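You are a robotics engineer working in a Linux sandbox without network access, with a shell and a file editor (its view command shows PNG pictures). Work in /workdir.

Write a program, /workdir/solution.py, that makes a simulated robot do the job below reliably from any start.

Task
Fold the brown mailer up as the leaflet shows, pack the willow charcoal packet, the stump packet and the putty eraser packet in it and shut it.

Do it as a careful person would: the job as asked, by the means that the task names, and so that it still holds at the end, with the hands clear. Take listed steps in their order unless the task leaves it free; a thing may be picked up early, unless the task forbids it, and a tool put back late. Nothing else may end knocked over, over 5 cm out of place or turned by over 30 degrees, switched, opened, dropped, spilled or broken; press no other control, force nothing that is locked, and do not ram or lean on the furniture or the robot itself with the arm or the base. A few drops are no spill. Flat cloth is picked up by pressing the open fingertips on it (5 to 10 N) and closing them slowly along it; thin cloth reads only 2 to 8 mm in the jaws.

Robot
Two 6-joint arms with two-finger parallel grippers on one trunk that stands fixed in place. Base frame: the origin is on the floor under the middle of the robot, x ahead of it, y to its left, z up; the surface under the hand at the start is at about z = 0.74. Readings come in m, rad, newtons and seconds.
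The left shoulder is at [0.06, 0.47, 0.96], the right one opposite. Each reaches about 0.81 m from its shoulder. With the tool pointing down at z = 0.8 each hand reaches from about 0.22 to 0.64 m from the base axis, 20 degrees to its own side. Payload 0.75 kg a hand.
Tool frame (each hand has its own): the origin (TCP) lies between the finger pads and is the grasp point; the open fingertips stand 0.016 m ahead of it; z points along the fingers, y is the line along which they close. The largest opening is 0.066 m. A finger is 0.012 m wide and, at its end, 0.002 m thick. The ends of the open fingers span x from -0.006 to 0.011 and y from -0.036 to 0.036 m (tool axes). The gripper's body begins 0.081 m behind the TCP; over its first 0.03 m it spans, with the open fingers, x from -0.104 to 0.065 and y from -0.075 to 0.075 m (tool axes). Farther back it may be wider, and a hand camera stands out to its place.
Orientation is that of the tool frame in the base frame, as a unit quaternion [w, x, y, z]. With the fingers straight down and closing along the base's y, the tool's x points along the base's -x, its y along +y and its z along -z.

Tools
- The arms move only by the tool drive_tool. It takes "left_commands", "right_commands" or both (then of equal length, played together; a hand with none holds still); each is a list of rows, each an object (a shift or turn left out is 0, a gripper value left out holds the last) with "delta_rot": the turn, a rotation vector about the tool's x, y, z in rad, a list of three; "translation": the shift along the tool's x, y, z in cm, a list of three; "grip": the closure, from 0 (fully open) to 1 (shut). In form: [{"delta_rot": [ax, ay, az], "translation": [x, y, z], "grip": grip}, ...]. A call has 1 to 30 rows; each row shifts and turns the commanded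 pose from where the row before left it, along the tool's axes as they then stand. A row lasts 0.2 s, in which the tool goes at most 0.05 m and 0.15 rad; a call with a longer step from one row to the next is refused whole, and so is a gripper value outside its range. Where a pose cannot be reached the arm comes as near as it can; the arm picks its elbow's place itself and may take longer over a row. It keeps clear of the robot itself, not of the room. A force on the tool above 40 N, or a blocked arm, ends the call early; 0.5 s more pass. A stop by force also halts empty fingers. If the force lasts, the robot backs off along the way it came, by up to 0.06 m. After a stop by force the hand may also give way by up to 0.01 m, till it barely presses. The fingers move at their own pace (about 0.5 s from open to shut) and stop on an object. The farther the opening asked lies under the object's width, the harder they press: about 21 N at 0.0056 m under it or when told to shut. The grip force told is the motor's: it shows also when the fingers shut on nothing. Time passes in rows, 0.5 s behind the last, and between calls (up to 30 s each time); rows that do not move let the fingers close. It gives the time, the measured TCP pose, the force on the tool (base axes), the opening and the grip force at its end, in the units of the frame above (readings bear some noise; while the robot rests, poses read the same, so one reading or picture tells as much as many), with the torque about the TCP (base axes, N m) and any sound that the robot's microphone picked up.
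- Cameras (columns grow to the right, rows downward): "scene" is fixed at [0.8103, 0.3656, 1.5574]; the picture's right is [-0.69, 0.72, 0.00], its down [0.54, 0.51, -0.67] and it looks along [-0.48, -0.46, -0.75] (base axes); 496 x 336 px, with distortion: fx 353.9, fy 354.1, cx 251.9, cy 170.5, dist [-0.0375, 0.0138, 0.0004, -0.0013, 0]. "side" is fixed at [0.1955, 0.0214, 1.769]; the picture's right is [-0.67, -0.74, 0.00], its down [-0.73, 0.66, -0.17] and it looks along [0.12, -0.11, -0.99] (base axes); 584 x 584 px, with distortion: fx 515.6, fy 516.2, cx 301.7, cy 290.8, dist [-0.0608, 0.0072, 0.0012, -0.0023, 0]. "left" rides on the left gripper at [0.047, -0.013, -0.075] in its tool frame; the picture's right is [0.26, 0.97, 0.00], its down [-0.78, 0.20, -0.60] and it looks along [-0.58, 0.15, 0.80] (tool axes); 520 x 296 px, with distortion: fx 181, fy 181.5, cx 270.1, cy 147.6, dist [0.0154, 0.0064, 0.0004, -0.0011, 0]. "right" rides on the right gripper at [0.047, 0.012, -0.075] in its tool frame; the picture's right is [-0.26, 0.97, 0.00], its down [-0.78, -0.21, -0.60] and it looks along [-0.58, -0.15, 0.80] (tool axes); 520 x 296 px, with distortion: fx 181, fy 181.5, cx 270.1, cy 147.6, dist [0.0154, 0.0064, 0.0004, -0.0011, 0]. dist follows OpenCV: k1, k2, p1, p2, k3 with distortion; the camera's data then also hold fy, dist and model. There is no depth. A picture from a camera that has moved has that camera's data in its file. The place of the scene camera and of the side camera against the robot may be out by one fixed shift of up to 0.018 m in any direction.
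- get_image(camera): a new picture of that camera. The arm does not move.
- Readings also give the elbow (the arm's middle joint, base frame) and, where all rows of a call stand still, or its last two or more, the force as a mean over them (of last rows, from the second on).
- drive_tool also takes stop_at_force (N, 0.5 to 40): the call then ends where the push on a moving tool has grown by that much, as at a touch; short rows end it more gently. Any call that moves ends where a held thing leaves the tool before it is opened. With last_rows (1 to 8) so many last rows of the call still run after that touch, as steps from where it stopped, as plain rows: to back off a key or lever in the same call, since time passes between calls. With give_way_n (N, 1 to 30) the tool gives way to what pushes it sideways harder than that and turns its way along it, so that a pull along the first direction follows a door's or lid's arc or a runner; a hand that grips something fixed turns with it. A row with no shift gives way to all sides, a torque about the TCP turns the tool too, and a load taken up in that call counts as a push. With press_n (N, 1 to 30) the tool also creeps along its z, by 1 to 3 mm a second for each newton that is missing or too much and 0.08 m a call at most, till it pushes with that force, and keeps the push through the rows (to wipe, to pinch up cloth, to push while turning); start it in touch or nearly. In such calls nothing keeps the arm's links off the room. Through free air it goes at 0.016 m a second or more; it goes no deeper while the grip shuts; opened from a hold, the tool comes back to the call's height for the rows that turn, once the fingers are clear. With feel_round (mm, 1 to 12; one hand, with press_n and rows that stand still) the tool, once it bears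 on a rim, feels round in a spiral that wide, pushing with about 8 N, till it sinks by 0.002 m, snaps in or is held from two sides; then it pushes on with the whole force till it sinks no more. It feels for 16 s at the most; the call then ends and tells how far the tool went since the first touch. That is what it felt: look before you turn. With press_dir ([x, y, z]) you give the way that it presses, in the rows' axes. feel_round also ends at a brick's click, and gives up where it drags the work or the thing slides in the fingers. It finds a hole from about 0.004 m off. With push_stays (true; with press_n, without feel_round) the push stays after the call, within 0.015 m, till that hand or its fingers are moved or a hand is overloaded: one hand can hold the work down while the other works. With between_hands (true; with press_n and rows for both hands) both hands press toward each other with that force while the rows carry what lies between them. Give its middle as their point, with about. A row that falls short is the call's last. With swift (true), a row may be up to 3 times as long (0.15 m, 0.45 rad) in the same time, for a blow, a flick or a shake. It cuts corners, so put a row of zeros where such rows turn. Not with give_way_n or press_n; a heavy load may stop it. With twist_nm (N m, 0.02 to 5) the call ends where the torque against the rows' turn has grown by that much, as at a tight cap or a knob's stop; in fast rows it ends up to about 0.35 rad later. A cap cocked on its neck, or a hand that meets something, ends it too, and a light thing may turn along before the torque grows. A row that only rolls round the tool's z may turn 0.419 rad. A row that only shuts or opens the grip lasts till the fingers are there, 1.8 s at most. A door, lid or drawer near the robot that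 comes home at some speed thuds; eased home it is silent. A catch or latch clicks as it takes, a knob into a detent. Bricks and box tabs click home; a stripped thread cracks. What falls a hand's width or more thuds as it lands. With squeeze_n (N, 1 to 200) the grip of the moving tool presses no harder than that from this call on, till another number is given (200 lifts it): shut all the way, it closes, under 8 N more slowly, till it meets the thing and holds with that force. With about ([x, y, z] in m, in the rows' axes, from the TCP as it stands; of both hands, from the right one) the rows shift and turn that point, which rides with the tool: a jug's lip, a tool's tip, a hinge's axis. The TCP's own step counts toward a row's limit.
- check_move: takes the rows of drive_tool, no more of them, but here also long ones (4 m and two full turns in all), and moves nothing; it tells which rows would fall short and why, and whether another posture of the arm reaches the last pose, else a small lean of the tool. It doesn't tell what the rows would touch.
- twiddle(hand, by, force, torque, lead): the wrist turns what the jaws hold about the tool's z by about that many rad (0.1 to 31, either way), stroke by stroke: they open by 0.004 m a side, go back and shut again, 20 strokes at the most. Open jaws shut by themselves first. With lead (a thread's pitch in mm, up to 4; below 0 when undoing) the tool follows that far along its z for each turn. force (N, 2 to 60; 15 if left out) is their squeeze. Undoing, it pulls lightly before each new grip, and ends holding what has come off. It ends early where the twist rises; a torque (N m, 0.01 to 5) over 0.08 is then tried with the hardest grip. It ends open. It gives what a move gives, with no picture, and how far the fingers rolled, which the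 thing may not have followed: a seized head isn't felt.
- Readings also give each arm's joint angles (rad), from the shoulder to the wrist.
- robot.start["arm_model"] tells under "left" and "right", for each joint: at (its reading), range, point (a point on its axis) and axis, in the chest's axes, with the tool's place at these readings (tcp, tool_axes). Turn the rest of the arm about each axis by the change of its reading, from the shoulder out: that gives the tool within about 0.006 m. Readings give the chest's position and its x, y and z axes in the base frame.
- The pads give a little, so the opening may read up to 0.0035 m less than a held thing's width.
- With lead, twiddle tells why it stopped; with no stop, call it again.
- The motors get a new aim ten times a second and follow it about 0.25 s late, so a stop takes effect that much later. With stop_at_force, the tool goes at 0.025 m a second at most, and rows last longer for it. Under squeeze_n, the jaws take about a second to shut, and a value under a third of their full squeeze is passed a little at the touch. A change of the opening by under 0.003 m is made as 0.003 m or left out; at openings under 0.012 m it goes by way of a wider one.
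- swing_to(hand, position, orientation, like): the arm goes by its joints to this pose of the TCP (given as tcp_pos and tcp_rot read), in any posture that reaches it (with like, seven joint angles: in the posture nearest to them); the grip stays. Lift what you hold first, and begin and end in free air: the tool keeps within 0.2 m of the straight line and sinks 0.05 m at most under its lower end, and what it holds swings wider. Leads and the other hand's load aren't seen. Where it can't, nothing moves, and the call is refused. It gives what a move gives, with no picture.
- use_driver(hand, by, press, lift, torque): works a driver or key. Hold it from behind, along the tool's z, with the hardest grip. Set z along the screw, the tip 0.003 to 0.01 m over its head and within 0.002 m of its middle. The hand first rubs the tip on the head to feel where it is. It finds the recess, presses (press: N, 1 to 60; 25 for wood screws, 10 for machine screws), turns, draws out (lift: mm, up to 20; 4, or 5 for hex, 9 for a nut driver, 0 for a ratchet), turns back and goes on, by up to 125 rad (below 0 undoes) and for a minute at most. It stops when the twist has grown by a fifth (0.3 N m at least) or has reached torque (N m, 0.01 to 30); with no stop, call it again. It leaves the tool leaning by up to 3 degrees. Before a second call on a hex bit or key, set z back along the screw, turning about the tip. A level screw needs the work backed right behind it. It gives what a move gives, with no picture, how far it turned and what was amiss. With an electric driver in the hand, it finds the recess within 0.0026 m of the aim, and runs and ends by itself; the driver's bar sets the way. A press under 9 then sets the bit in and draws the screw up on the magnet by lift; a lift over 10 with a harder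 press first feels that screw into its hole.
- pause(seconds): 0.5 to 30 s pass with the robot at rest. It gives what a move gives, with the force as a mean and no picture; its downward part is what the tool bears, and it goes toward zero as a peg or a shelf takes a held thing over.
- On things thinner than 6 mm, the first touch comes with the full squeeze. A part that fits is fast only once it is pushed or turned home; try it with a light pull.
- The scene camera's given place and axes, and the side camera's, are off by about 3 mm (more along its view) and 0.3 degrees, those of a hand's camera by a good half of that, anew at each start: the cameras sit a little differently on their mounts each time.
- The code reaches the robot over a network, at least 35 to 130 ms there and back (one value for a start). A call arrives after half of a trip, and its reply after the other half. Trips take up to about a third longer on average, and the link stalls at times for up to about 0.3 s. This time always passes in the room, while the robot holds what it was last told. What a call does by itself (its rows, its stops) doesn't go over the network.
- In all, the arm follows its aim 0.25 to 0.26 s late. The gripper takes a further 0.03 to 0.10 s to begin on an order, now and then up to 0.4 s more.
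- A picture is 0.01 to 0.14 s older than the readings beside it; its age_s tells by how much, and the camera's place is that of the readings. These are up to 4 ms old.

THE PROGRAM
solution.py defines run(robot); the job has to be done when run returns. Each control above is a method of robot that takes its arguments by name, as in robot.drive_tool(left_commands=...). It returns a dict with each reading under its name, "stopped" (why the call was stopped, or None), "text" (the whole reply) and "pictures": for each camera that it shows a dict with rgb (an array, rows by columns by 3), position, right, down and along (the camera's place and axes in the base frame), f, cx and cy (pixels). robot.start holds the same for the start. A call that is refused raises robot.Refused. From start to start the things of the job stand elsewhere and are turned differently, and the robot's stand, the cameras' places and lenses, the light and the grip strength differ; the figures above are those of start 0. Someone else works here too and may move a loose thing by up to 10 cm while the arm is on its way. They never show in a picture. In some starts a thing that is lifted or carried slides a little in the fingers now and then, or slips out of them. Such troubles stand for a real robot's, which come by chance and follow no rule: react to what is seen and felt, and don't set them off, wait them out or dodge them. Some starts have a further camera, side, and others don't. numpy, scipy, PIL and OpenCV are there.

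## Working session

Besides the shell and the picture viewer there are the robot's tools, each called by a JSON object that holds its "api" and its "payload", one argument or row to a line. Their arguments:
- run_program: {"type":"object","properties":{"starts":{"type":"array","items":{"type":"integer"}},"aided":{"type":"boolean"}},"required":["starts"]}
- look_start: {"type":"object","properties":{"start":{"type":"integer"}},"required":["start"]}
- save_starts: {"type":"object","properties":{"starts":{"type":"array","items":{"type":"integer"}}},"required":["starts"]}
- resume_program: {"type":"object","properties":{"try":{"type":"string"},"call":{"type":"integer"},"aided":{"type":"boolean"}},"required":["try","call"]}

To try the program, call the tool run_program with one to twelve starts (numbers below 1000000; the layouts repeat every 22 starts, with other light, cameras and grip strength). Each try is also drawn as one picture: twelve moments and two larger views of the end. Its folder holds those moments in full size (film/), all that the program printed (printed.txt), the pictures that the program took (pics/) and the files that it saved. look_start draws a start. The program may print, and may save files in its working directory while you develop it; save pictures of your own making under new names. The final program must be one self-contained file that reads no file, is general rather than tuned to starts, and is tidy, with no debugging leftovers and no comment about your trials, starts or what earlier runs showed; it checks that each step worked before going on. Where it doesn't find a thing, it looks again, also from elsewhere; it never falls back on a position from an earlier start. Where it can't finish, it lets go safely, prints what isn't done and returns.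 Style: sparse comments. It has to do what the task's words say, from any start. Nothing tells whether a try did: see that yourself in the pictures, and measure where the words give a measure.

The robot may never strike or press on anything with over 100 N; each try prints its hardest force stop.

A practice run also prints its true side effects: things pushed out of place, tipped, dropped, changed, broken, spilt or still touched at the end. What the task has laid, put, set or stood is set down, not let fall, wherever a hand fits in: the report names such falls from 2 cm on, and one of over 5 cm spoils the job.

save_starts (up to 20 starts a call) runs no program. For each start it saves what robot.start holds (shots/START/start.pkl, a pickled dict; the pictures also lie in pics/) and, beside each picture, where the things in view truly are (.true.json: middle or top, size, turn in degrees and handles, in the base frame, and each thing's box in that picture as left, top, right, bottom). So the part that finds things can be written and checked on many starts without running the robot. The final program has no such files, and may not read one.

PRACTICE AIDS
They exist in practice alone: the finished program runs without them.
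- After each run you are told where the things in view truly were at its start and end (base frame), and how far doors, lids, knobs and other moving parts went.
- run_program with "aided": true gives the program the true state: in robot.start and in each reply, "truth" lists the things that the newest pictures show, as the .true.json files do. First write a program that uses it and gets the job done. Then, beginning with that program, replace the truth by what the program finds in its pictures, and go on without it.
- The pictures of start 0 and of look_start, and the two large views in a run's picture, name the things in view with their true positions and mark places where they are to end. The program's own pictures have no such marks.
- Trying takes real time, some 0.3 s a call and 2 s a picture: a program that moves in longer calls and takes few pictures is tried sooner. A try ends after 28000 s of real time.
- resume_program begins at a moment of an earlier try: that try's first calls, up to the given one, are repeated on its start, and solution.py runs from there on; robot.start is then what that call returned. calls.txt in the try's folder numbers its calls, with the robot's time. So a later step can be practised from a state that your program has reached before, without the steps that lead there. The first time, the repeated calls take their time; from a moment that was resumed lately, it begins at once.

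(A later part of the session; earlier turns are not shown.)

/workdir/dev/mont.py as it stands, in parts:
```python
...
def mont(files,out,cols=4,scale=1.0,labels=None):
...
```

{"api": "run_program", "payload": {
  "starts": [6],
  "aided": true
}}

```text
start 6: the program ran to its end; ended at 1102 s after 836 calls; force stops 0; side effects: none; picture: runs/082_start6/film.png
truly, at the start (base frame, m): brown mailer middle [0.311, 0.045, 0.741], turned -90.0 degrees; willow charcoal packet middle [0.506, -0.397, 0.766], turned -151.0 degrees; brown mailer inside top [0.315, 0.045, 0.743], turned -90.0 degrees; stump packet middle [0.464, -0.323, 0.766], turned -151.0 degrees; putty eraser packet middle [0.422, -0.249, 0.766], turned -151.0 degrees; brown mailer front wall middle [0.229, 0.045, 0.741], turned to 0.0 degrees (shut 90.0, open 0.0); brown mailer right front ear middle [0.23, -0.063, 0.741], turned to -0.0 degrees (shut 90.0, open 0.0); brown mailer right outer wall middle [0.311, -0.075, 0.741], turned to -0.0 degrees (shut 90.0, open 0.0); brown mailer right wall top middle [0.311, -0.11, 0.741], turned to -0.0 degrees (shut 90.0, open 0.0); brown mailer back wall middle [0.395, 0.044, 0.741], turned to -0.0 degrees (shut 90.0, open 0.0); brown mailer right back ear middle [0.393, -0.063, 0.741], turned to 0.0 degrees (shut 90.0, open 0.0); brown mailer right inner wall middle [0.311, -0.144, 0.741], turned to -0.0 degrees (shut 90.0, open 0.0); brown mailer left front ear middle [0.23, 0.152, 0.741], turned to -0.0 degrees (shut 90.0, open 0.0); brown mailer left outer wall middle [0.311, 0.165, 0.741], turned to -0.0 degrees (shut 90.0, open 0.0); brown mailer left back ear middle [0.393, 0.152, 0.741], turned to 0.0 degrees (shut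 90.0, open 0.0); brown mailer lid middle [0.476, 0.044, 0.741], turned to -0.0 degrees (shut 90.0, open 0.0)
truly, at the end (base frame, m): brown mailer middle [0.441, 0.114, 0.741], turned -70.0 degrees; willow charcoal packet middle [0.432, 0.114, 0.751], turned 107.0 degrees; brown mailer inside top [0.444, 0.115, 0.743], turned -70.0 degrees; stump packet middle [0.432, 0.116, 0.767], turned 107.0 degrees; putty eraser packet middle [0.432, 0.117, 0.783], turned 107.0 degrees; goods board middle [0.464, -0.323, 0.749], turned -151.0 degrees; brown mailer left wall top middle [0.411, 0.194, 0.804], turned to 94.5 degrees (shut 90.0, open 0.0)
truly, parts that move: brown mailer front wall turns from 90 (shut) to 0 (open) degrees: 0 at the start, 0 to 144.7 on the way, 90.4 at the end; brown mailer right front ear turns from 90 (shut) to 0 (open) degrees: -0 at the start, -18.5 to 152.6 on the way, 89.5 at the end; brown mailer right outer wall turns from 90 (shut) to 0 (open) degrees: -0 at the start, -1.9 to 90.4 on the way, 89.6 at the end; brown mailer right wall top turns from 90 (shut) to 0 (open) degrees: -0 at the start, -0 to 99.3 on the way, 94.2 at the end; brown mailer back wall turns from 90 (shut) to 0 (open) degrees: -0 at the start, -0 to 143 on the way, 91.2 at the end; brown mailer right back ear turns from 90 (shut) to 0 (open) degrees: 0 at the start, -11.7 to 151.4 on the way, 89.5 at the end; brown mailer right inner wall turns from 90 (shut) to 0 (open) degrees: -0 at the start, -0.1 to 108.7 on the way, 85.2 at the end; brown mailer left front ear turns from 90 (shut) to 0 (open) degrees: -0 at the start, -23.3 to 147.2 on the way, 89.5 at the end
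folding the lid panel: the left arm was held up: stopped in row 1 (left hand): the held thing left the tool; the commanded pose is now the measured one
folding the lid panel: the left arm was held up: stopped in row 4 (left hand): the held thing left the tool; the commanded pose is now the measured one
```

```bash
cd /workdir; ls -la --time-style=full-iso runs | tail -4
```

```text
drwxr-xr-x  4 agent agent 4096 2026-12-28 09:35:51.509369087 +0000 080_start18
drwxr-xr-x  4 agent agent 4096 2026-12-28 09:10:19.737304479 +0000 080_start6
drwxr-xr-x  4 agent agent 4096 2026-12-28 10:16:48.925472736 +0000 081_start18
drwxr-xr-x  4 agent agent 4096 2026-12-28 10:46:03.881546758 +0000 082_start6
```

```bash
cd /workdir; cut -c1-230 runs/081_start18/log.txt
```

```text
CAL  0.86 0.87 0.82 0.82 0.80 0.83 0.85 0.83 0.81 0.81 0.85 0.79 0.83 0.84 box [322.5 282.7  -6.8] left [ 0.9  0.   0.  -1.6  2.7  1.2] [-0.4  4.5  1.4] right [-1.  -0.7  0.3  5.2 -0.3  3. ] [ 0.4 -4.5 -0.5]
true [331.  278.3  -7.3]
board [ 390.9 -106.7  149.2] 0.63
board [ 390.5 -105.4  149.4] 0.94
SAVED begin call 61
    squeezed #72 (325 283 -7.6)  tips [ 74.4 133.    1.1] [74.3 80.3  3.3] w 52.8 err [ 2.6 -1.4  5.4] F [-12.5, 3.7, 20.4]
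    turned #75 (325 282 -7.6) Lbe=16 tips [ 73.2 104.   30. ] [73.3 88.6  7.9] w 27.0 err [-1.  -0.  -1.5] F [-6.8, 8.2, 5.2]
look l #82 t111 (326 277 -7.8) Lbe=14 ag 0.81 | z 1 tilt 0 err [-0.  -0.7  0.2] 
    astride #90 (326 278 -7.9)  tips [ 80.4 128.1   4.4] [ 80.6 113.5  19.1] w 20.7 err [0.8 3.4 1.2] F [11.9, 2.1, 6.8]
    ear held #95 (328 273 -7.6) Lbe=42 | l at [ 80.2 112.7  26.9] err [2.9 5.1 5.7] w 1.8
station [348. 220. -21.] 14.77
look l #108 t139 (344 211 -18.8) back=32 Lbe=24 ag 0.68 | z 1 tilt 0 err [-0.1  0.4 -0. ] 
    astride #118 (344 211 -18.8) back=32 Lbe=24 tips [ 71.6 102.8  33.4] [ 80.6 116.6  19. ] w 21.9 err [-1.4  0.5 -0.2] F [3.7, 0.0, 4.1]
    ear held #123 (342 214 -20.7) Lbe=40 | l at [ 72.7 104.2  33. ] err [0.2 1.  0.3] w 1.8
    over #128 (337 213 -20.5) back=144 Lbe=-24 Rbe=-13 | l at [ 31.5 108.3  32.4] err [2.6 2.  6.2] w 2.4
look l #137 t174 (338 213 -19.3) back=73 Lbe=2 ag 0.60 | z -0 tilt 0 err [-0.6 -0.1  0.1] 
    squeezed #149 (339 213 -19.5) back=73 Lbe=2 tips [-78.8 133.4   0.8] [-78.5  78.8   3.4] w 54.6 err [-0.6 -0.3  3.1] F [-10.3, 5.4, 25.0]
    turned #152 (339 213 -19.1) Lfe=15 tips [-80.5 104.9  36.7] [-80.8  85.5   9.6] w 33.3 err [-2.9 -0.5 -0.3] F [-3.6, 7.1, 5.7]
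look l #159 t198 (340 210 -18.4) Lfe=13 ag 0.71 | z 1 tilt 0 err [ 0.2 -0.   0. ] 
    astride #167 (340 210 -18.5)  tips [-79.9 126.    3.3] [-79.9 111.4  17.9] w 20.7 err [-1.8  0.5  0.1] F [-7.6, 3.7, 11.3]
    ear held #172 (337 203 -20.9) Lfe=42 | l at [-78.3 111.   25. ] err [4.  2.2 3.8] w 2.1
station [376. 220. -21.] 27.19
look l #183 t221 (364 209 -25.5) front=18 Lfe=20 ag 0.73 | z -0 tilt 0 err [-0.2  0.5 -0. ] 
    astride #191 (364 208 -25.4) front=18 back=69 Lfe=20 tips [-86.5 120.    8.8] [-81.6 104.7  24. ] w 22.2 err [-0.2  0.2 -1.1] F [-6.1, 0.9, 7.3]
    ear held #196 (377 210 -21.3) front=13 Lfe=44 | l at [-82.  102.6  28.6] err [3.2 1.2 1.1] w 1.8
    over #202 (377 201 -20.5) front=146 Lfe=-23 Rfe=-21 | l at [-28.2 107.3  29.1] err [ 2.6 -2.4  2.9] w 2.1
look l #211 t278 (365 200 -25.4) front=86 Lfe=-2 ag 0.73 | z -0 tilt 0 err [ 0.7 -0.  -0.1] Lfe-4
SAVED walls call 212
station [362. 238. -14.] 7.93
look l #227 t291 (364 241 -15.2) ag 0.77 | z 3 tilt 1 err [ 0.1 -0.1 -0.2] Lfe-4 Rfe+10
look l #233 t295 (360 240 -14.4) ag 0.74 | z 1 tilt 1 err [-2.1  0.9 -0.2] Lfe-4 Rfe+10
    ear #244 (356 243 -12.9) front=78 back=66 Lfe=151 Rfe=-10 Rbe=-3 | l at [-26.2  52.7  22.2] err [ 0.8 -1.3  2.4] w 0.0 | r at [-57.7 -51.1  51.1] err [-4.   1.   5.4] w 2.4
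look l #259 t359 (360 240 -13.3) Lfe=90 ag 0.78 | z -0 tilt 0 err [ 0.3 -0.2  0. ] Rfe+10
station [320. 256. -14.] 14.27
look l #275 t372 (322 256 -14.6) ag 0.81 | z 1 tilt 0 err [-0.5 -0.2 -0.1] Rfe+10
    ear #285 (321 257 -13.4) front=87 Lfe=90 Lbe=157 | l at [39.9 53.8 23.2] err [-0.8 -0.6 -0.6] w 0.0 | r at [ 69.6 -70.3  40.5] err [0.9 1.2 1.1] w 1.8
look l #294 t400 (320 258 -13.9) Lbe=79 ag 0.82 | z 1 tilt 0 err [-1.3  0.6 -0.3] front-4 Rfe+10
station [319.6 257.7 -13.9] 12.59
    before #304 (320 255 -13.8)  tips [-25.9 242.6   6.5] [-25.7 209.9  36. ] w 44.1 err [-0.3  0.3 -0.5] F [1.9, 2.7, 3.7]
    side up #311 (320 255 -13.1) Lbe=90 Louter=90 Ltop=8 Linner=7 | l at [-24.7  62.4 125.6] err [0.5 0.  0.2] w 44.1 | r at [ 69.  -70.2  41.1] err [ 0.4  0.2 -0.3] w 1.8
look l #322 t427 (319 257 -13.8) Louter=40 ag 0.80 | z 1 tilt 1 err [-0.1 -1.5  0.2] Rfe+10
station [320. 130. -14.] 3.62
look l #330 t435 (321 130 -14.3) ag 0.77 | z 1 tilt 0 err [-0.2 -0.9  0.3] Rfe+10
    down #342 [90.2 99.  44. ] tab [42.98, 12.01] w 48.3 at [-11.1  66.8   8. ] f/b 87 89 tilt 0 
    down #343 [90.2 99.  44. ] tab [42.98, 12.01] w 48.3 at [-11.1  66.8   8. ] f/b 87 89 tilt 0 
    shut #350 [ 89.9  71.  109.1] tab [81.94, 2.59] w 8.4 at [-10.7  86.1   8.1] f/b 85 89 tilt 0 
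  call 354 ['heard: click']
    tilted #355 [ 90.4  79.8 100.5] tab [81.89, 1.52] w 11.4 at [-11.   87.    6.9] f/b 85 90 tilt 0 
    open #358 [89.6 79.9 99.4] tab [80.78, 1.61] w 24.0 at [-9.4 88.8  7.1] f/b 87 90 tilt 0 
    pressed #365 [90.4 94.  85.3] tab [80.7, -0.18] w 5.1 at [-5.9 80.6 67.2] f/b 88 90 tilt 0 
look l #374 t476 (323 130 -14.7) ag 0.77 | z -0 tilt 0 err [ 0.1 -0.3 -0.1] Ltop-4 Rfe+10
SAVED left_side call 375
board [ 391.7 -106.6  149.4] 0.51
board [ 390.5 -105.6  149.8] 0.82
station [418. 220. -28.] 6.10
look r #398 t503 (423 224 -26.3) ag 0.87 | z 1 tilt 1 err [ 2.8  0.9 -0.2] Ltop-6 Linner+6 Rfe+10
    ear #407 (425 224 -25.1) front=90 back=90 Ltop=95 Linner=84 Rbe=143 | l at [-50.7  44.4  49.3] err [ 5.1 -1.1  5. ] w 2.7 | r at [ 25.  -56.4  15.5] err [-1.4  0.6 -0.7] w 0.0
look r #414 t554 (428 227 -25.3) Rbe=82 ag 0.79 | z 2 tilt 1 err [ 2.8  2.  -0.1] Ltop-6 Linner+5 Rfe+10
station [320. 220.   0.] 4.42
located 0.48 0.49 0.21 3.00 2.98 0.96 2.29 2.10 1.06
located 0.58 0.43 0.44 3.00 2.86 1.16 2.30 2.15 2.32
look r #428 t568 (322 215 -0.1) ag 0.58 | z 5 tilt 3 err [ 1.7 -0.2 -0. ] front-3 Louter-7 Ltop-6 Linner+6 Rfe+10 Rbe-4
    ear #437 (321 217 -0.1) Rfe=147 Rbe=86 | l at [-50.9  43.8  49.6] err [ 7.6 -0.6  5.2] w 2.7 | r at [-23.4 -59.6  13.9] err [ 5.9 -2.1 -3. ] w 0.0
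look r #444 t620 (321 218 0.0) Rfe=83 ag 0.79 | z 2 tilt 2 err [1.3 0.9 0.3] Louter-4 Ltop-7 Linner+7 Rfe-5
station [320. 184.  -7.] 8.53
look r #452 t626 (319 186 -7.0) ag 0.87 | z 1 tilt 0 err [ 1.8  0.1 -0.3] Louter-5 Ltop-6 Linner+6
    before #462 (311 183 -8.8)  tips [ -11.6 -202.9   37. ] [ -10.5 -235.7    7.6] w 44.1 err [-0.2  0.3  0.6] F [-3.0, -5.7, 6.6]
    side up #469 (315 183 -7.8) Router=90 Rtop=12 Rinner=10 | l at [-50.7  43.4  49.7] err [ 3.9 -1.8  3.4] w 2.7 | r at [-18.2 -57.6 126.3] err [ 2.7 -1.2  0.9] w 44.1
look r #478 t651 (317 182 -8.3) Router=45 ag 0.84 | z 1 tilt 0 err [ 1.7 -0.1 -0.7] Louter-4 Ltop-5 Linner+7 Rfe-3
station [362. 130.   7.] 5.93
look r #486 t656 (363 132 7.9) ag 0.75 | z 2 tilt 1 err [ 1.1  1.8 -0.3] Louter-3 Ltop-6 Linner+6 Rfe-4
    down #498 [90.4 99.3 45.1] tab [-44.22, 10.9] w 46.5 at [ -3.3 -68.4  15.5] f/b 90 88 tilt 0 
    down #501 [90.4 99.3 45.6] tab [-44.67, 10.58] w 46.2 at [ -2.7 -68.4  14.4] f/b 90 88 tilt 0 
    shut #508 [ 90.1  70.2 103.8] tab [-75.16, 3.0] w 15.0 at [ -2.  -83.6  13.1] f/b 90 88 tilt 1 
    tilted #513 [ 90.4  68.7 110. ] tab [-80.46, 2.8] w 13.2 at [ -0.4 -87.4  12. ] f/b 89 88 tilt 1 
    open #516 [ 89.5  71.5 102.5] tab [-75.13, 2.99] w 23.7 at [ -0.1 -86.5   9.5] f/b 89 88 tilt 1 
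    pressed #523 [75.  50.6 67.7] tab [-38.32, 53.05] w 5.1 at [ -7.2 -73.5  67.1] f/b 90 89 tilt 0 
located 0.81 0.49 0.12 3.00 2.80 0.93 2.29 2.07 2.99 3.00 0.32 2.59 2.83
located 0.81 0.58 0.13 3.00 2.87 1.36 2.30 2.14 3.00 3.00 0.42 2.58 3.03
look r #534 t704 (363 124 7.5) Router=71 Rinner=22 ag 0.81 | z 1 tilt 0 err [ 2.2 -0.7 -0.2] Louter-4 Ltop-6 Linner+7 Rinner-38
station [362. 130.   7.] 6.05
look r #542 t713 (359 132 6.5) ag 0.76 | z 1 tilt 1 err [ 1.6  1.1 -0. ] Louter-4 Ltop-6 Linner+6
  call 553 ['stopped in row 9 (right hand): the force on the tool passed its limit at 42 N (the readings are from after the stop); the commanded pose is now the measured one']
TROUBLE #553 rolling in the right wall | Trouble('the right arm was held up: stopped in row 9 (right hand): the force on the tool passed its limit at 42 N (the readings are from after the stop); the commanded pose is now the measu
located 0.78 0.51 0.12 2.92 2.81 0.95 2.30 2.09 2.91 3.00 0.40 2.53 2.94
located 0.76 0.50 0.12 3.00 3.00 0.61 2.22 2.10 3.00 3.00 0.58 2.55 3.04
look r #578 t756 (363 134 7.0) Router=49 Rinner=31 ag 0.76 | z 1 tilt 0 err [ 1.7 -0.5 -0.2] Ltop-5 Linner+6 Rinner-29
station [348. 130.  14.] 8.56
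look r #594 t771 (350 141 16.2) ag 0.70 | z 3 tilt 2 err [0.1 3.5 0.4] Ltop-8 Linner+4
  call 605 ['stopped in row 9 (right hand): the force on the tool passed its limit at 40 N (the readings are from after the stop); the commanded pose is now the measured one']
TROUBLE #605 rolling in the right wall | Trouble('the right arm was held up: stopped in row 9 (right hand): the force on the tool passed its limit at 40 N (the readings are from after the stop); the commanded pose is now the measu
located 0.80 0.49 0.12 3.00 3.00 0.87 2.30 2.09 2.91 3.00 0.39 2.51 2.85
located 0.75 0.48 0.13 3.00 3.00 0.58 2.21 2.08 3.00 3.00 0.50 2.53 2.99
look r #630 t813 (358 141 14.9) Router=46 Rinner=37 ag 0.75 | z 1 tilt 0 err [ 1.7  0.3 -0.3] Ltop-6 Linner+6
  call 637 ['stopped in row 3 (left hand): the force on the tool passed its limit at 40 N (the readings are from after the stop); the commanded pose is now the measured one']
TROUBLE #637 rolling in the right wall | Trouble('the left arm was held up: stopped in row 3 (left hand): the force on the tool passed its limit at 40 N (the readings are from after the stop); the commanded pose is now the measure
located 0.79 0.51 0.13 3.00 3.00 0.73 2.28 2.08 2.91 3.00 0.35 2.53 2.83
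located 0.77 0.52 0.13 3.00 3.00 0.58 2.22 2.09 3.00 3.00 0.45 2.55 2.96
look r #654 t836 (372 124 15.9) Router=52 Rinner=37 ag 0.77 | z -0 tilt 0 err [ 1.8 -0.   0.1] Ltop-5 Linner+5 Rinner-24
TROUBLE #655 rolling in the right wall | Trouble('it did not work in several tries') ['right_side:414', 'latch:301', 'achieve:229']
```

```bash
cd /workdir; sed -E 's/ (Lfe|Rfe|Ltop|Linner|Rtop|Rinner|Louter|Router)[+-][0-9]+//g' runs/082_start6/log.txt | grep -v '^    \(astride\|ear held\)' | cut -c1-210
```

```text
CAL  0.87 0.82 0.82 0.85 0.83 0.78 0.85 0.81 0.83 0.85 0.82 0.79 0.81 0.83 box [320.6  36.3  -0.8] left [-0.7  1.3 -1.6  0.  -3.2 -2.7] [-1.4 -1.   1. ] right [ 0.2  0.6 -0.5 -4.8  1.2 -1.3] [ 1.5  1.  -0.5]
true [311.2  44.8  -0.2]
board [ 465.1 -335.    28.6] 0.97
SAVED begin call 56
    squeezed #67 (322 34 -1.8)  tips [ 76.5 134.7  -2. ] [78.  83.3  0.7] w 51.5 err [ 4.7 -1.9  9.8] F [-10.8, 10.3, 20.6]
    turned #70 (323 33 -3.1) Lbe=39 tips [ 75.4 125.2  27.4] [77.1 87.7  1.5] w 45.6 err [ 2.6 -0.9  8. ] F [-5.2, 5.7, 14.2]
look l #77 t107 (325 28 -3.5) Lbe=15 ag 0.82 | z 1 tilt 0 err [ 1.2 -1.  -0.1] 
station [362. 256. -21.] 14.68
look l #103 t138 (360 246 -19.1) back=32 Lbe=23 ag 0.72 | z 1 tilt 0 err [ 2.1  3.3 -0.4] 
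    over #123 (354 245 -23.0) back=143 Lbe=-23 Rbe=-11 | l at [ 26.8 112.6  32.9] err [3.8 1.8 6.6] w 2.3
look l #132 t173 (362 240 -16.0) back=72 Lbe=1 ag 0.77 | z -0 tilt 0 err [ 2.3  2.3 -0.2] 
    squeezed #144 (361 236 -16.2) back=72 Lbe=3 tips [-74.1 136.2  -0.9] [-74.9  82.4   1.8] w 53.8 err [ 1.5 -1.8  3.3] F [-12.5, 3.8, 28.2]
    turned #147 (361 235 -15.7) Lfe=20 tips [-78.4 106.9  30.3] [-78.9  89.5   5.4] w 30.4 err [-4.9 -1.6 -3.4] F [-4.3, 6.0, 3.8]
look l #154 t199 (364 236 -15.2) Lfe=20 ag 0.84 | z 1 tilt 0 err [ 2.7  3.  -0.3] 
station [390. 238. -14.] 17.62
look l #178 t222 (388 231 -15.5) front=15 Lfe=24 ag 0.83 | z -0 tilt 0 err [ 3.3  3.3 -0.4] 
    over #197 (400 216 -9.8) front=145 Lfe=-23 Rfe=-18 | l at [-28.8 111.9  28.9] err [ 0.3 -7.5  2.7] w 2.0
look l #206 t281 (394 218 -12.8) front=85 Lfe=-2 ag 0.77 | z -0 tilt 0 err [ 3.2  2.  -0.6]
SAVED walls call 207
station [376. 220. -14.] 14.11
look l #222 t294 (382 219 -13.7) ag 0.73 | z 1 tilt 0 err [ 3.1  1.6 -0.4]
look l #228 t298 (378 220 -13.9) ag 0.72 | z 1 tilt 0 err [ 2.8  2.  -0.4]
    ear #239 (371 220 -12.7) front=78 Lfe=147 Rfe=-8 Rbe=-1 | l at [-23.   57.4  22. ] err [1.4 1.  2.2] w 0.0 | r at [-56.4 -46.6  52.5] err [-1.9  1.3  7. ] w 2.3
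look l #254 t362 (376 222 -13.5) Lfe=88 ag 0.77 | z -0 tilt 0 err [ 2.8  2.5 -0.6]
station [376. 130.   0.] 18.23
look l #270 t377 (380 126 0.3) ag 0.79 | z 1 tilt 0 err [ 2.9 -0.1 -0.2]
    ear #280 (377 124 1.6) front=86 back=65 Lfe=88 Lbe=152 | l at [39.6 58.7 21.4] err [-2.7  2.6 -2.4] w 0.0 | r at [ 69.5 -66.7  38.2] err [ 2.3 -1.1 -1.1] w 2.0
look l #289 t406 (379 125 1.0) Lbe=76 ag 0.72 | z 1 tilt 0 err [ 2.   0.3 -0.3]
station [379.3 124.8   1. ] 17.35
    before #299 (377 124 0.4)  tips [-25.9 239.1   6.7] [-25.5 206.6  36. ] w 43.7 err [-1.2 -0.5 -0.4] F [-7.1, 1.0, 5.9]
    side up #306 (377 124 1.2) Lbe=90 Louter=90 Ltop=11 Linner=9 | l at [-25.4  59.9 124.8] err [-3.4 -0.8 -0.6] w 44.1 | r at [ 69.8 -66.3  40.6] err [ 1.6 -0.8 -0.7] w 2.0
look l #317 t434 (378 125 0.2) Louter=39 ag 0.83 | z 1 tilt 0 err [ 2.5 -1.1 -0.2]
station [378.1 125.1   0.2] 18.35
    down #329 [90.3 98.9 43.7] tab [42.6, 12.21] w 48.4 at [-10.   67.7   5.7] f/b 86 90 tilt 0 
    down #332 [90.2 98.7 43.7] tab [42.44, 12.45] w 48.4 at [-9.7 67.2  6.1] f/b 86 90 tilt 0 
    shut #339 [ 90.   70.9 109.2] tab [81.94, 2.59] w 8.6 at [-8.6 87.4  8.1] f/b 86 90 tilt 0 
  call 343 ['heard: click']
    tilted #344 [ 90.4  79.8 100.5] tab [81.89, 1.52] w 11.7 at [-8.8 88.6  8. ] f/b 86 90 tilt 0 
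    open #347 [89.6 79.8 99.4] tab [80.67, 1.62] w 23.8 at [-6.8 88.2  8.2] f/b 88 90 tilt 0 
    pressed #354 [90.4 91.1 88.2] tab [80.68, 0.17] w 6.2 at [-3.2 82.5 66.3] f/b 89 90 tilt 0 
look l #363 t478 (381 124 0.4) ag 0.88 | z -0 tilt 0 err [ 2.4 -0.8 -0.1]
SAVED left_side call 364
board [ 464.1 -336.5   28.6] 0.97
station [380.8 124.2   0.4] 13.79
    ear #385 (381 129 4.4) front=91 back=90 Ltop=95 Linner=84 | l at [-49.   46.   48.9] err [ 1.6 -3.4  2.6] w 2.7 | r at [ 29.  -60.7  16.1] err [ 3.9  0.4 -0.1] w 0.0
look r #394 t552 (383 132 4.2) Rbe=-3 ag 0.77 | z 3 tilt 2 err [2.3 3.2 0.1] front-3
station [383.1 131.7   4.2] 16.12
    ear #405 (383 129 4.5) Rbe=151 | l at [-49.4  45.9  49. ] err [ 3.1 -2.9  2.7] w 2.7 | r at [ 28.9 -52.5  14.8] err [-0.5  0.3 -0.9] w 0.0
look r #414 t613 (384 132 4.0) Rbe=86 ag 0.76 | z 3 tilt 2 err [2.4 3.1 0.2] front-3 Rbe-4
station [384.  132.2   4. ] 17.47
    ear #423 (382 129 3.4) Rfe=152 Rbe=91 | l at [-49.2  45.8  49. ] err [ 2.9 -2.3  2.6] w 2.7 | r at [-23.5 -50.   15.5] err [ 3.6  2.2 -1.3] w 0.0
look r #430 t663 (385 132 3.6) Rfe=84 ag 0.76 | z 3 tilt 2 err [3.7 2.8 0.1] front-4
station [385.2 131.7   3.6] 25.68
    before #440 (378 127 2.1)  tips [ -11.5 -202.4   34.7] [ -10.8 -235.2    5.3] w 44.1 err [ 0.7  0.7 -1.7] F [-6.2, -5.4, 6.4]
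    side up #447 (381 129 2.5) Router=90 Rtop=8 Rinner=7 | l at [-49.4  45.8  49.5] err [ 2.2 -1.4  3.1] w 2.3 | r at [-15.6 -60.  124.2] err [ 3.5 -2.1 -1.2] w 44.1
look r #456 t689 (383 130 2.2) Router=44 ag 0.69 | z 3 tilt 2 err [ 1.5  1.6 -0.7]
station [376. 112.   0.] 21.07
look r #464 t694 (379 117 0.4) ag 0.78 | z 2 tilt 2 err [ 2.5  1.9 -0.5] front-3
    down #476 [90.3 99.2 42.9] tab [-42.17, 12.51] w 48.0 at [ -6.9 -65.9  16. ] f/b 89 89 tilt 0 
    down #479 [90.3 99.3 44.3] tab [-43.51, 11.5] w 48.4 at [ -6.  -66.4  13.4] f/b 89 89 tilt 1 
    shut #486 [ 90.   71.4 108.7] tab [-81.92, 2.53] w 8.6 at [ -2.4 -84.2   9.9] f/b 89 89 tilt 1 
  call 490 ['heard: click']
    tilted #491 [ 90.4  79.6 100.7] tab [-81.9, 1.54] w 12.1 at [ -2.5 -85.9   8.7] f/b 88 89 tilt 1 
    open #494 [89.6 79.6 99.6] tab [-80.67, 1.65] w 23.8 at [ -1.5 -83.9   6.9] f/b 89 89 tilt 1 
    pressed #501 [90.4 94.4 84.9] tab [-80.7, -0.22] w 4.7 at [ -6.4 -75.6  66.1] f/b 89 89 tilt 0 
look r #506 t733 (378 112 -0.4) ag 0.84 | z 1 tilt 0 err [ 1.6  1.  -0.2]
SAVED right_side call 507
station [378.2 111.7  -0.4] 28.47
    lid back #514 (377 111 0.3) back=86 lid=-76 | l at [-50.5  45.   48.9] err [ 5.1 -2.5  4.5] w 2.3 | r at [122.  -39.4  78.9] err [-5.9  9.4  6.2] w 0.0
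look r #519 t747 (376 110 -0.2) lid=-38 ag 0.80 | z 1 tilt 0 err [-0.7 -0.1 -0.1]
board [ 462.1 -337.1   27.1] 0.86
spot willow charcoal 0.82 [ 506.4 -410.    27.9] 18
     err [-4.6 -2.6 -0.5  0. ] local [ 132.  -520.1    0. ]
grasp 1 22 180 15
station [376.  94.  -7.] 19.65
look r #530 t758 (377 97 -7.4) ag 0.83 | z 1 tilt 0 err [ 1.7  1.5 -0.4]
spot willow charcoal 0.86 [ 506.  -409.9   29. ] 18
     err [-5.  -2.5  0.5  0. ] local [ 193.2 -486.2    0. ]
    down #555 (376 94 -7.1) back=89 Rfe=89 Rinner=85 tips [16.3  7.4 10. ] [-22.7   7.4  10.1] w 39.0 err [-0.5 -0.4  0.2] F [-6.3, -8.5, 5.1]
look r #564 t794 (378 94 -7.8) ag 0.83 | z 1 tilt 0 err [ 1.7  0.7 -0.4]
spot willow charcoal 0.82 [376.5 105.   81.8] 2.80
     err [ 3.4  6.  -0.6 -0.2] local [-2.6 10.3  0. ]
board [ 462.7 -336.5   27.3] 0.88
spot stump 0.99 [ 464.9 -335.6   28.9] 18
     err [-4.8 -2.6  0.5  0. ] local [ 144.8 -414.2    0. ]
grasp 1 22 180 15
station [377.7  94.5  -7.8] 18.82
spot stump 0.99 [ 465.9 -334.8   28.7] 18
     err [-3.8 -1.8  0.3  0. ] local [ 145.7 -413.3    0. ]
    down #588 (377 94 -7.3) Rtop=94 tips [15.9  6.5 24.6] [-19.2   6.8  24.7] w 35.1 err [ 0.4  0.6 -1.1] F [9.7, 14.5, 5.1]
look r #597 t830 (378 95 -7.7) ag 0.86 | z 1 tilt 0 err [ 1.4  1.3 -0.5]
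spot stump 0.95 [385.  111.2  83.4] 2.80 1.00 [377.8 103.7  82.7] 18.80
     err [ 2.8  2.7  0.3 -0.2] local [-1.6  8.9  0. ]
board [ 462.3 -336.8   27.2] 0.89
spot putty eraser 0.88 [ 424.5 -260.3   28.5] 18
     err [-3.9 -1.7  0.1  0. ] local [  93.6 -345.4    0. ]
grasp 1 22 180 15
station [378.2  94.6  -7.7] 18.39
spot putty eraser 0.94 [ 425.7 -259.2   28.7] 18
     err [-2.8 -0.6  0.3  0. ] local [  94.6 -344.2    0. ]
    down #623 (377 93 -7.3)  tips [19.6  8.2 43. ] [-19.8   8.5  42.7] w 39.4 err [1.5 1.9 1. ] F [14.7, 23.1, -4.8]
look r #632 t866 (378 94 -7.8) ag 0.84 | z 1 tilt 0 err [ 1.2  0.8 -0.6]
spot putty eraser 0.77 [397.7 126.8 171. ] 2.80 0.78 [388.7 116.8 162. ] 18.80 0.85 [379.6 106.4  80.7] 34.80
     err [ 2.5  3.4 -1.7 -0.2] local [-0.1 12.4  0. ]
SAVED packets call 633
station [378.1  94.1  -7.8] 21.92
look r #640 t872 (377 96 -7.6) lid=-38 ag 0.76 | z 1 tilt 0 err [ 0.7  0.3 -0.2]
look r #654 t884 (378 97 -7.5) ag 0.83 | z 2 tilt 2 err [2.2 0.4 0. ] front+6 lid+3
look l #674 t912 (384 99 -8.3) ag 0.65 | z 2 tilt 2 err [ 4.3 -2.3  0. ] front+4 lid+5
    wing #685 (386 100 -10.1) lid=-5 Lwing=155 Rwing=172 | l at [ 63.   42.6 117.7] err [ 1.9  0.5 -3.8] w 60.1 | r at [ 51.9 -43.8 119.1] err [ 6.3 -0.8 -2.8] w 6.2
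look l #692 t969 (384 99 -9.8) Lwing=94 lid=23 ag 0.83 | z 3 tilt 1 err [ 3.6 -2.   0. ] front+6
    tuck in #708 (394 94 -7.6) lid=88 Lwing=93 Rwing=103 | l at [-20.   27.   80.6] err [ 4.1 -1.8  3.3] w 39.4
    pressed #713 (383 100 -5.1) tuck=3 | l at [-41.7  27.3  65.5] err [ 2.6 -0.6  5.7] w 65.9
look l #718 t994 (384 98 -4.9) lid=52 ag 0.78 | z -0 tilt 0 err [ 1.7 -1.9  0.1] tuck+88 Rwing-3
    tuck in #730 (387 100 -5.5)  | l at [-10.8  23.9  70.2] err [1.7 1.  1. ] w 39.8
    pressed #735 (386 101 -5.3)  | l at [-49.7  24.4  65.6] err [-0.5  2.1  5. ] w 65.1
look l #740 t1014 (386 98 -4.7) lid=53 ag 0.78 | z -0 tilt 0 err [ 1.4 -2.4  0.3] tuck+83 Rwing-3
    tuck in #752 (448 96 -4.6) lid=84 tuck=-25 | l at [-68.6  23.   69.2] err [3.3 0.2 1.5] w 41.0
  call 754 ['stopped in row 1 (left hand): the held thing left the tool; the commanded pose is now the measured one']
TROUBLE #754 folding the lid panel | Trouble('the left arm was held up: stopped in row 1 (left hand): the held thing left the tool; the commanded pose is now the measured one') ['close:391', 'shut_lid:379', 'mo
look l #773 t1040 (440 96 -2.8) lid=54 ag 0.77 | z -0 tilt 0 err [ 2.2 -1.7  0. ] tuck+131 Rwing-3
    tuck in #785 (502 89 -3.2)  | l at [-70.7  28.7  66.8] err [ 3.   0.9 -0.1] w 41.0
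  call 787 ['stopped in row 4 (left hand): the held thing left the tool; the commanded pose is now the measured one']
TROUBLE #787 folding the lid panel | Trouble('the left arm was held up: stopped in row 4 (left hand): the held thing left the tool; the commanded pose is now the measured one') ['close:391', 'shut_lid:379', 'mo
look l #806 t1068 (478 98 6.2) lid=53 ag 0.79 | z -0 tilt 0 err [ 2.1 -2.  -0.1] tuck+130 Rwing-3
    tuck in #818 (477 100 6.8) lid=88 tuck=-11 | l at [-8.8 23.4 68.4] err [0.8 0.4 1.3] w 40.2
    pressed #823 (452 104 18.8)  | l at [-18.1  22.4  65.6] err [1.3 1.9 6.6] w 65.9
located 0.67 0.79 0.38 0.59 0.54 3.00 3.00 0.67 0.33 2.97 3.00 3.00 3.00 3.00 1.76 2.99 3.00
look l #831 t1091 (452 103 19.2) lid=55 ag 0.67 | z -0 tilt 0 err [ 1.3 -0.6 -0.3] tuck+115 Rwing-3
TROUBLE #832 folding the lid panel | Trouble('it did not work in several tries') ['lid:427', 'crease:232', 'achieve:229']
```

```bash
cd /workdir; ls runs/082_start6/pics | grep png | tail -32 | tr '\n' ' '; cat dev/mont.py; sed -n '690,716p' runs/082_start6/calls.txt | cut -c1-160
```

```text
636_right.png 655_right.png 664_right.png 665_scene.png 672_right.png 673_scene.png 686_right.png 687_scene.png 706_left.png 707_scene.png 717_scene.png 724_left.png 725_scene.png 740_scene.png 745_scene.png 750_left.png 751_scene.png 762_scene.png 767_scene.png 772_left.png 773_scene.png 784_scene.png 805_left.png 806_scene.png 817_scene.png 838_left.png 839_scene.png 850_scene.png 855_scene.png 860_left.png 863_left.png 864_scene.png import sys,cv2,numpy as np
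def mont(files,out,cols=4,scale=1.0,labels=None):
    ims=[cv2.imread(f) if isinstance(f,str) else f for f in files]
    ims=[cv2.resize(i,None,fx=scale,fy=scale,interpolation=cv2.INTER_AREA if scale<1 else cv2.INTER_CUBIC) for i in ims]
    h=max(i.shape[0] for i in ims); w=max(i.shape[1] for i in ims)
    rows=(len(ims)+cols-1)//cols
    M=np.zeros((rows*h,cols*w,3),np.uint8)
    for k,i in enumerate(ims):
        r,c=divmod(k,cols); M[r*h:r*h+i.shape[0],c*w:c*w+i.shape[1]]=i
        lab=labels[k] if labels else (files[k].split('/')[-1] if isinstance(files[k],str) else str(k))
        cv2.putText(M,str(lab),(c*w+3,r*h+14),0,0.45,(0,255,255),1)
    cv2.imwrite(out,M)
if __name__=='__main__':
    mont(sys.argv[4:],sys.argv[1],int(sys.argv[2]),float(sys.argv[3]))
690 963.4 s check_move
691 968.8 s drive_tool
692 968.9 s get_image
693 970.1 s get_image
694 970.2 s check_move
695 972.2 s drive_tool
696 972.3 s check_move
697 973.5 s drive_tool
698 973.6 s check_move
699 978.0 s drive_tool
700 978.1 s check_move
701 979.8 s drive_tool
702 979.8 s check_move
703 981.2 s drive_tool
704 981.3 s check_move
705 983.3 s drive_tool
706 983.4 s check_move
707 985.7 s drive_tool
708 985.8 s get_image
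709 985.9 s check_move
710 986.9 s drive_tool
711 987.0 s check_move
712 990.0 s drive_tool
713 990.1 s get_image
714 990.2 s check_move
715 992.0 s drive_tool
716 992.1 s check_move
```

```bash
cd /workdir; cat > /tmp/m.py <<'E'
import sys,cv2; sys.path.insert(0,'dev')
from mont import mont
d='runs/082_start6/pics/'
ims=[];L=[]
for n in '717 725 740 745 751 762'.split():
    i=cv2.imread(d+n+'_scene.png'); h,w=i.shape[:2]
    ims.append(i); L.append(n)
print(ims[0].shape)
mont(ims,'v/a.png',3,1.0,L)
E
python3 /tmp/m.py
```

```text
(336, 496, 3)
```

View /workdir/v/a.png

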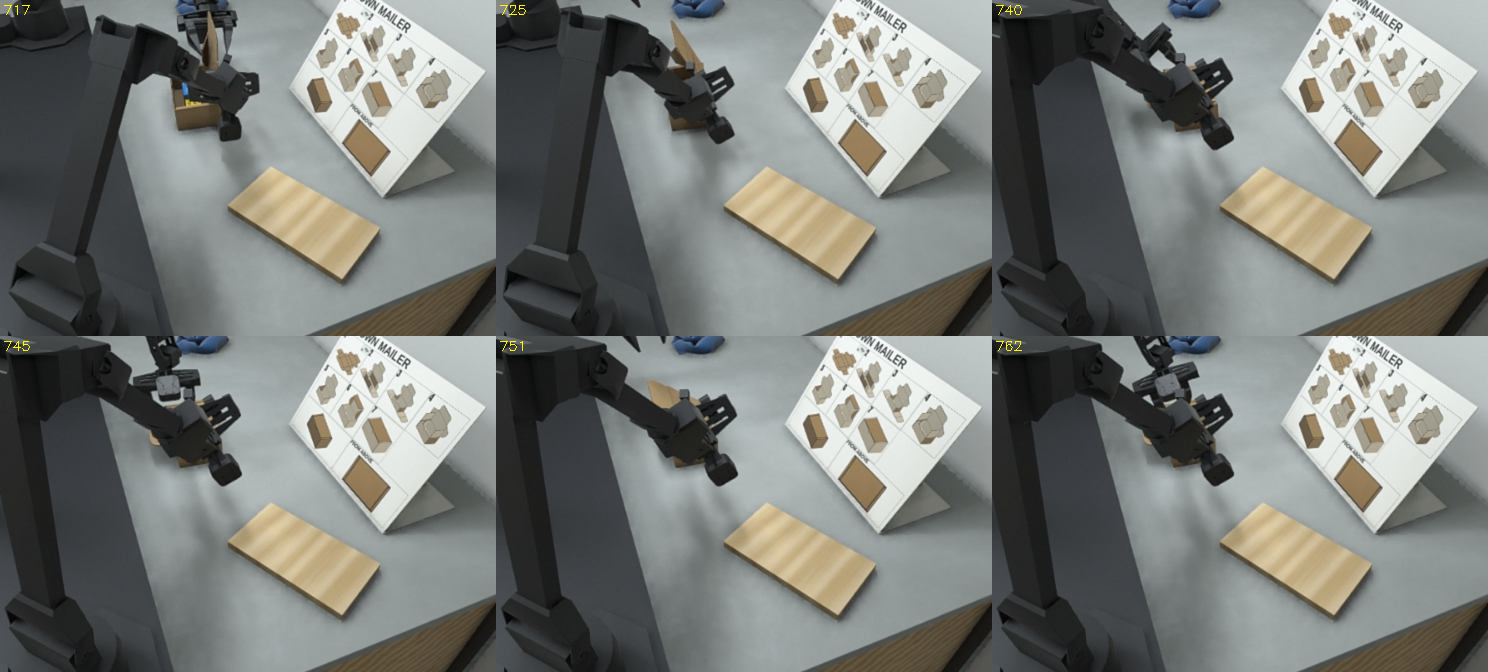

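```bash
cd /workdir; ls old old/*; grep -n "def fold_tuck" -A42 old/v2/steps.py | head -60; grep -n "def fold_tuck" -A40 old/steps.py | head -70; tail -22 runs/069_start6/log.txt | cut -c1-260
```

```text
old/dry.py
old/harness.py

old:
dry.py
harness.py
src
v2

old/src:
__pycache__
core.py
model.py
steps.py

old/v2:
core.py
dry.py
harness.py
job.py
model.py
plan.py
see.py
steps.py
328:    def fold_tuck(self):
329-        """One finger sweeps the tuck over and down, the other comes down behind the lid."""
330-        arm, box = self.left, self.box
331-        R, back = box.lean(-90, 0), box.axes[:, 0]
332-
333-        def push(a):
334-            grip, give = box.on("lid", 172, 25), turn(-box.axes[:, 1] * np.radians(7 + 10 * cos(a)))
335-            return grip + give @ (box.folded({"tuck": a}).on("tuck", 256, 25, 6) - grip) + back * 30, R
336-
337-        p = box.on("tuck", 256, 25, -30) + back * 30
338-        self.travel(arm, (p + UP * 70, R), 60)
339-        arm.move((p, R))
340-        arm.anchor()
341-        arm.move(*[push(a) for a in range(0, 121, 10)], step=8)
342-        self.expect({"tuck": 120})
343-        gaps, p = np.arange(56, 39, -4), arm.aim()[0]
344-        arm.play([(p - back * (60 - w) / 2, R) for w in gaps], gaps)
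345-        arm.holds, arm.raised = "lid", 0
346-
347-    def shut_lid(self):
348-        """Lowers the lid between the jaws till the tuck is inside the front wall, then presses it home."""
349-        arm = self.left
350-        self.carry(arm, angle=64)
351-        self.note("tuck in")
352-        box, back = self.box, self.box.axes[:, 0]
353-
354-        def press(a, w):
355-            R = box.lean(-90, 0, 0, np.interp(a, [64, 85], [29, 0]))
356-            return box.folded({"lid": a}).on("lid", 180, 25, -1.4) - toward(R, back) * w / 2, R
357-
358-        arm.move(press(64, 40), step=8)
359-        steps = [(64, 48), (65, 56), (67, 66)] + [(a, 66) for a in range(70, 97, 3)]
360-        arm.pressing = True
361-        arm.play([press(a, w) for a, w in steps], [w for _, w in steps])
362-        self.note("pressed")
363-        arm.pressing, arm.holds = False, None
364-        self.rise(arm, 170)
365-        self.expect({"lid": 90, "tuck": 90, "right wing": 100})
    down #537 (368 106 -1.5) front=90 back=89 lid=-46 Lfe=89? Lbe=89? Louter=90 Ltop=95 Linner=84 Rfe=89 Rbe=90? Router=90 Rtop=89 Rinner=90 tips [16.6  7.8 11.5] [-22.4   7.3  10.9] w 39.0 err [-0.5  0.7  1. ] F [6.7, 11.9, 8.2] 8.8
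    down #560 (366 104 -2.2) front=90 back=89 lid=-40 Lfe=89? Lbe=89? Louter=90 Ltop=95 Linner=84 Rfe=89? Rbe=90? Router=90 Rtop=89 Rinner=90 tips [18.2  8.1 27.1] [-16.9   7.4  27.2] w 35.1 err [ 0.8 -0.1  1.3] F [1.3, 2.7, 5.3] 7.8
    down #587 (365 104 -2.4) front=90 back=89 lid=-40 Lfe=89? Lbe=89? Louter=90 Ltop=95 Linner=84 Rfe=89? Rbe=90? Router=90 Rtop=89 Rinner=90 tips [21.2  8.6 41.1] [-18.2   7.7  41. ] w 39.4 err [ 1.  -0.6 -0.5] F [16.8, 22.7, -6.0] 8.7
 willow [-6.1  3.  11. ] -1; stump [-3.1  2.1 27. ] -0; putty [-2.1  1.1 43. ] -0;
look #604 t871 (369 108 -6.1) front=90 back=89 lid=-39 Lfe=89? Lbe=89? Louter=90 Ltop=95 Linner=84 Rfe=89 Rbe=90? Router=90 Rtop=89 Rinner=90 z 0.742 tilt 0
SAVED n call 604
look #618 t882 (370 109 -6.0) front=90 back=90 lid=-2 Lfe=89? Lbe=89? Louter=90 Ltop=95 Linner=84 Rfe=89? Rbe=90? Router=90 Rtop=89 Rinner=90? z 0.742 tilt 0
look #636 t900 (374 114 -6.9) front=90 back=91 lid=-4 Lfe=89? Lbe=89? Louter=90? Ltop=95 Linner=84 Rfe=89? Rbe=90? Rwing=172 Router=90 Rtop=89 Rinner=90 z 0.742 tilt 1
  wing #649 t940 (379 113 -8.5) front=90? back=91 lid=-4 Lfe=89? Lbe=89? Lwing=147 Louter=90 Ltop=95 Linner=84 Rfe=89? Rbe=90? Rwing=172 Router=90 Rtop=89 Rinner=90 z 0.742 tilt 0
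      left at [ 58.   47.2 117.5] err [ 1.9  3.8 -3.8] w 60.1; right at [ 50.1 -44.1 120.6] err [ 6.1  0.1 -1.4] w 5.9;
look #655 t944 (379 113 -8.5) front=90 back=91 lid=-4 Lfe=89? Lbe=89? Lwing=88 Louter=90? Ltop=95 Linner=84 Rfe=89? Rbe=90? Rwing=172 Router=90 Rtop=89 Rinner=90 z 0.742 tilt 0
SAVED o call 655
look #661 t947 (378 114 -8.7) front=90 back=91 lid=27 Lfe=89? Lbe=89? Lwing=88 Louter=90 Ltop=95 Linner=84 Rfe=89? Rbe=90? Rwing=172 Router=90 Rtop=89 Rinner=90 z 0.742 tilt 0
look #673 t961 (379 115 -11.4) front=90 back=90 lid=30 tuck=125 Lfe=90 Lbe=89? Lwing=88 Louter=90 Ltop=95 Linner=85 Rfe=89? Rbe=90? Rwing=172 Router=90 Rtop=89 Rinner=90? z 0.741 tilt 0
look #681 t966 (379 115 -11.1) front=90 back=90 lid=30 tuck=124 Lfe=90 Lbe=89? Lwing=88 Louter=90 Ltop=95 Linner=85 Rfe=89? Rbe=90? Rwing=141 Router=90 Rtop=89 Rinner=90? z 0.741 tilt 0
SAVED p call 681
  tuck in #687 t968 (385 117 -9.2) front=90 back=91 lid=66 tuck=118 Lfe=90 Lbe=89? Lwing=88 Louter=90 Ltop=95 Linner=85 Rfe=89? Rbe=90? Rwing=127 Router=90 Rtop=89 Rinner=90 z 0.741 tilt 0
      left at [-23.1  23.8  78.5] err [-3.8  2.   0.7] w 40.6; right at [  -3.2 -159.5  199.1] err [1.8 1.9 1.3] w 35.9;
  pressed #695 t973 (377 121 -9.5) front=89 back=91 lid=91 tuck=88 Lfe=90? Lbe=89? Lwing=89 Louter=90 Ltop=95 Linner=85 Rfe=89 Rbe=90? Rwing=103 Router=90 Rtop=89 Rinner=90 z 0.741 tilt 0
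      left at [-45.7  25.4  63. ] err [-2.3  4.1  2.4] w 65.5; right at [   6.1 -162.5  199.2] err [1.7 1.4 1.4] w 35.9;
look #701 t975 (377 121 -9.5) front=89 back=91 lid=91 tuck=88 Lfe=90? Lbe=89? Lwing=89 Louter=90 Ltop=95 Linner=85 Rfe=89 Rbe=90? Rwing=103 Router=90 Rtop=89 Rinner=90 z 0.741 tilt 0
look #706 t996 (377 121 -9.5) front=89 back=91 lid=91 tuck=88 Lfe=90? Lbe=89? Lwing=89 Louter=90 Ltop=95 Linner=85 Rfe=89? Rbe=90? Rwing=103 Router=90 Rtop=89 Rinner=90 z 0.741 tilt 0grep: old/steps.py: No such file or directory
```

```bash
cd /workdir; ls runs/082_start6/pics | grep png | awk -F_ '$1>380 && $1<450' | tr '\n' ' '; sed -n '364,386p' runs/082_start6/calls.txt | grep -v check | tr '\n' ';'
```

```text
381_left.png 390_left.png 391_scene.png 394_right.png 414_scene.png 423_right.png 424_scene.png 435_scene.png 444_right.png 445_scene.png 364 478.3 s get_image;366 483.4 s drive_tool;367 483.5 s get_image;369 488.8 s drive_tool;371 490.1 s drive_tool;373 491.4 s drive_tool;375 493.1 s drive_tool;377 500.0 s drive_tool;379 502.1 s drive_tool;381 503.8 s drive_tool;383 508.3 s drive_tool;384 538.9 s pause;385 539.0 s get_image;
```

```bash
cd /workdir; cat > /tmp/m.py <<'E'
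import sys,cv2; sys.path.insert(0,'dev')
from mont import mont
d='runs/082_start6/pics/'
a=cv2.imread(d+'414_scene.png')[20:180,130:330]; b=cv2.imread(d+'435_scene.png')[20:180,130:330]
mont([cv2.resize(a,None,fx=2.6,fy=2.6,interpolation=cv2.INTER_CUBIC),cv2.resize(b,None,fx=2.6,fy=2.6,interpolation=cv2.INTER_CUBIC),d+'423_right.png',d+'444_right.png'],'v/a.png',2,1.0)
E
python3 /tmp/m.py
```

```text
(no output)
```

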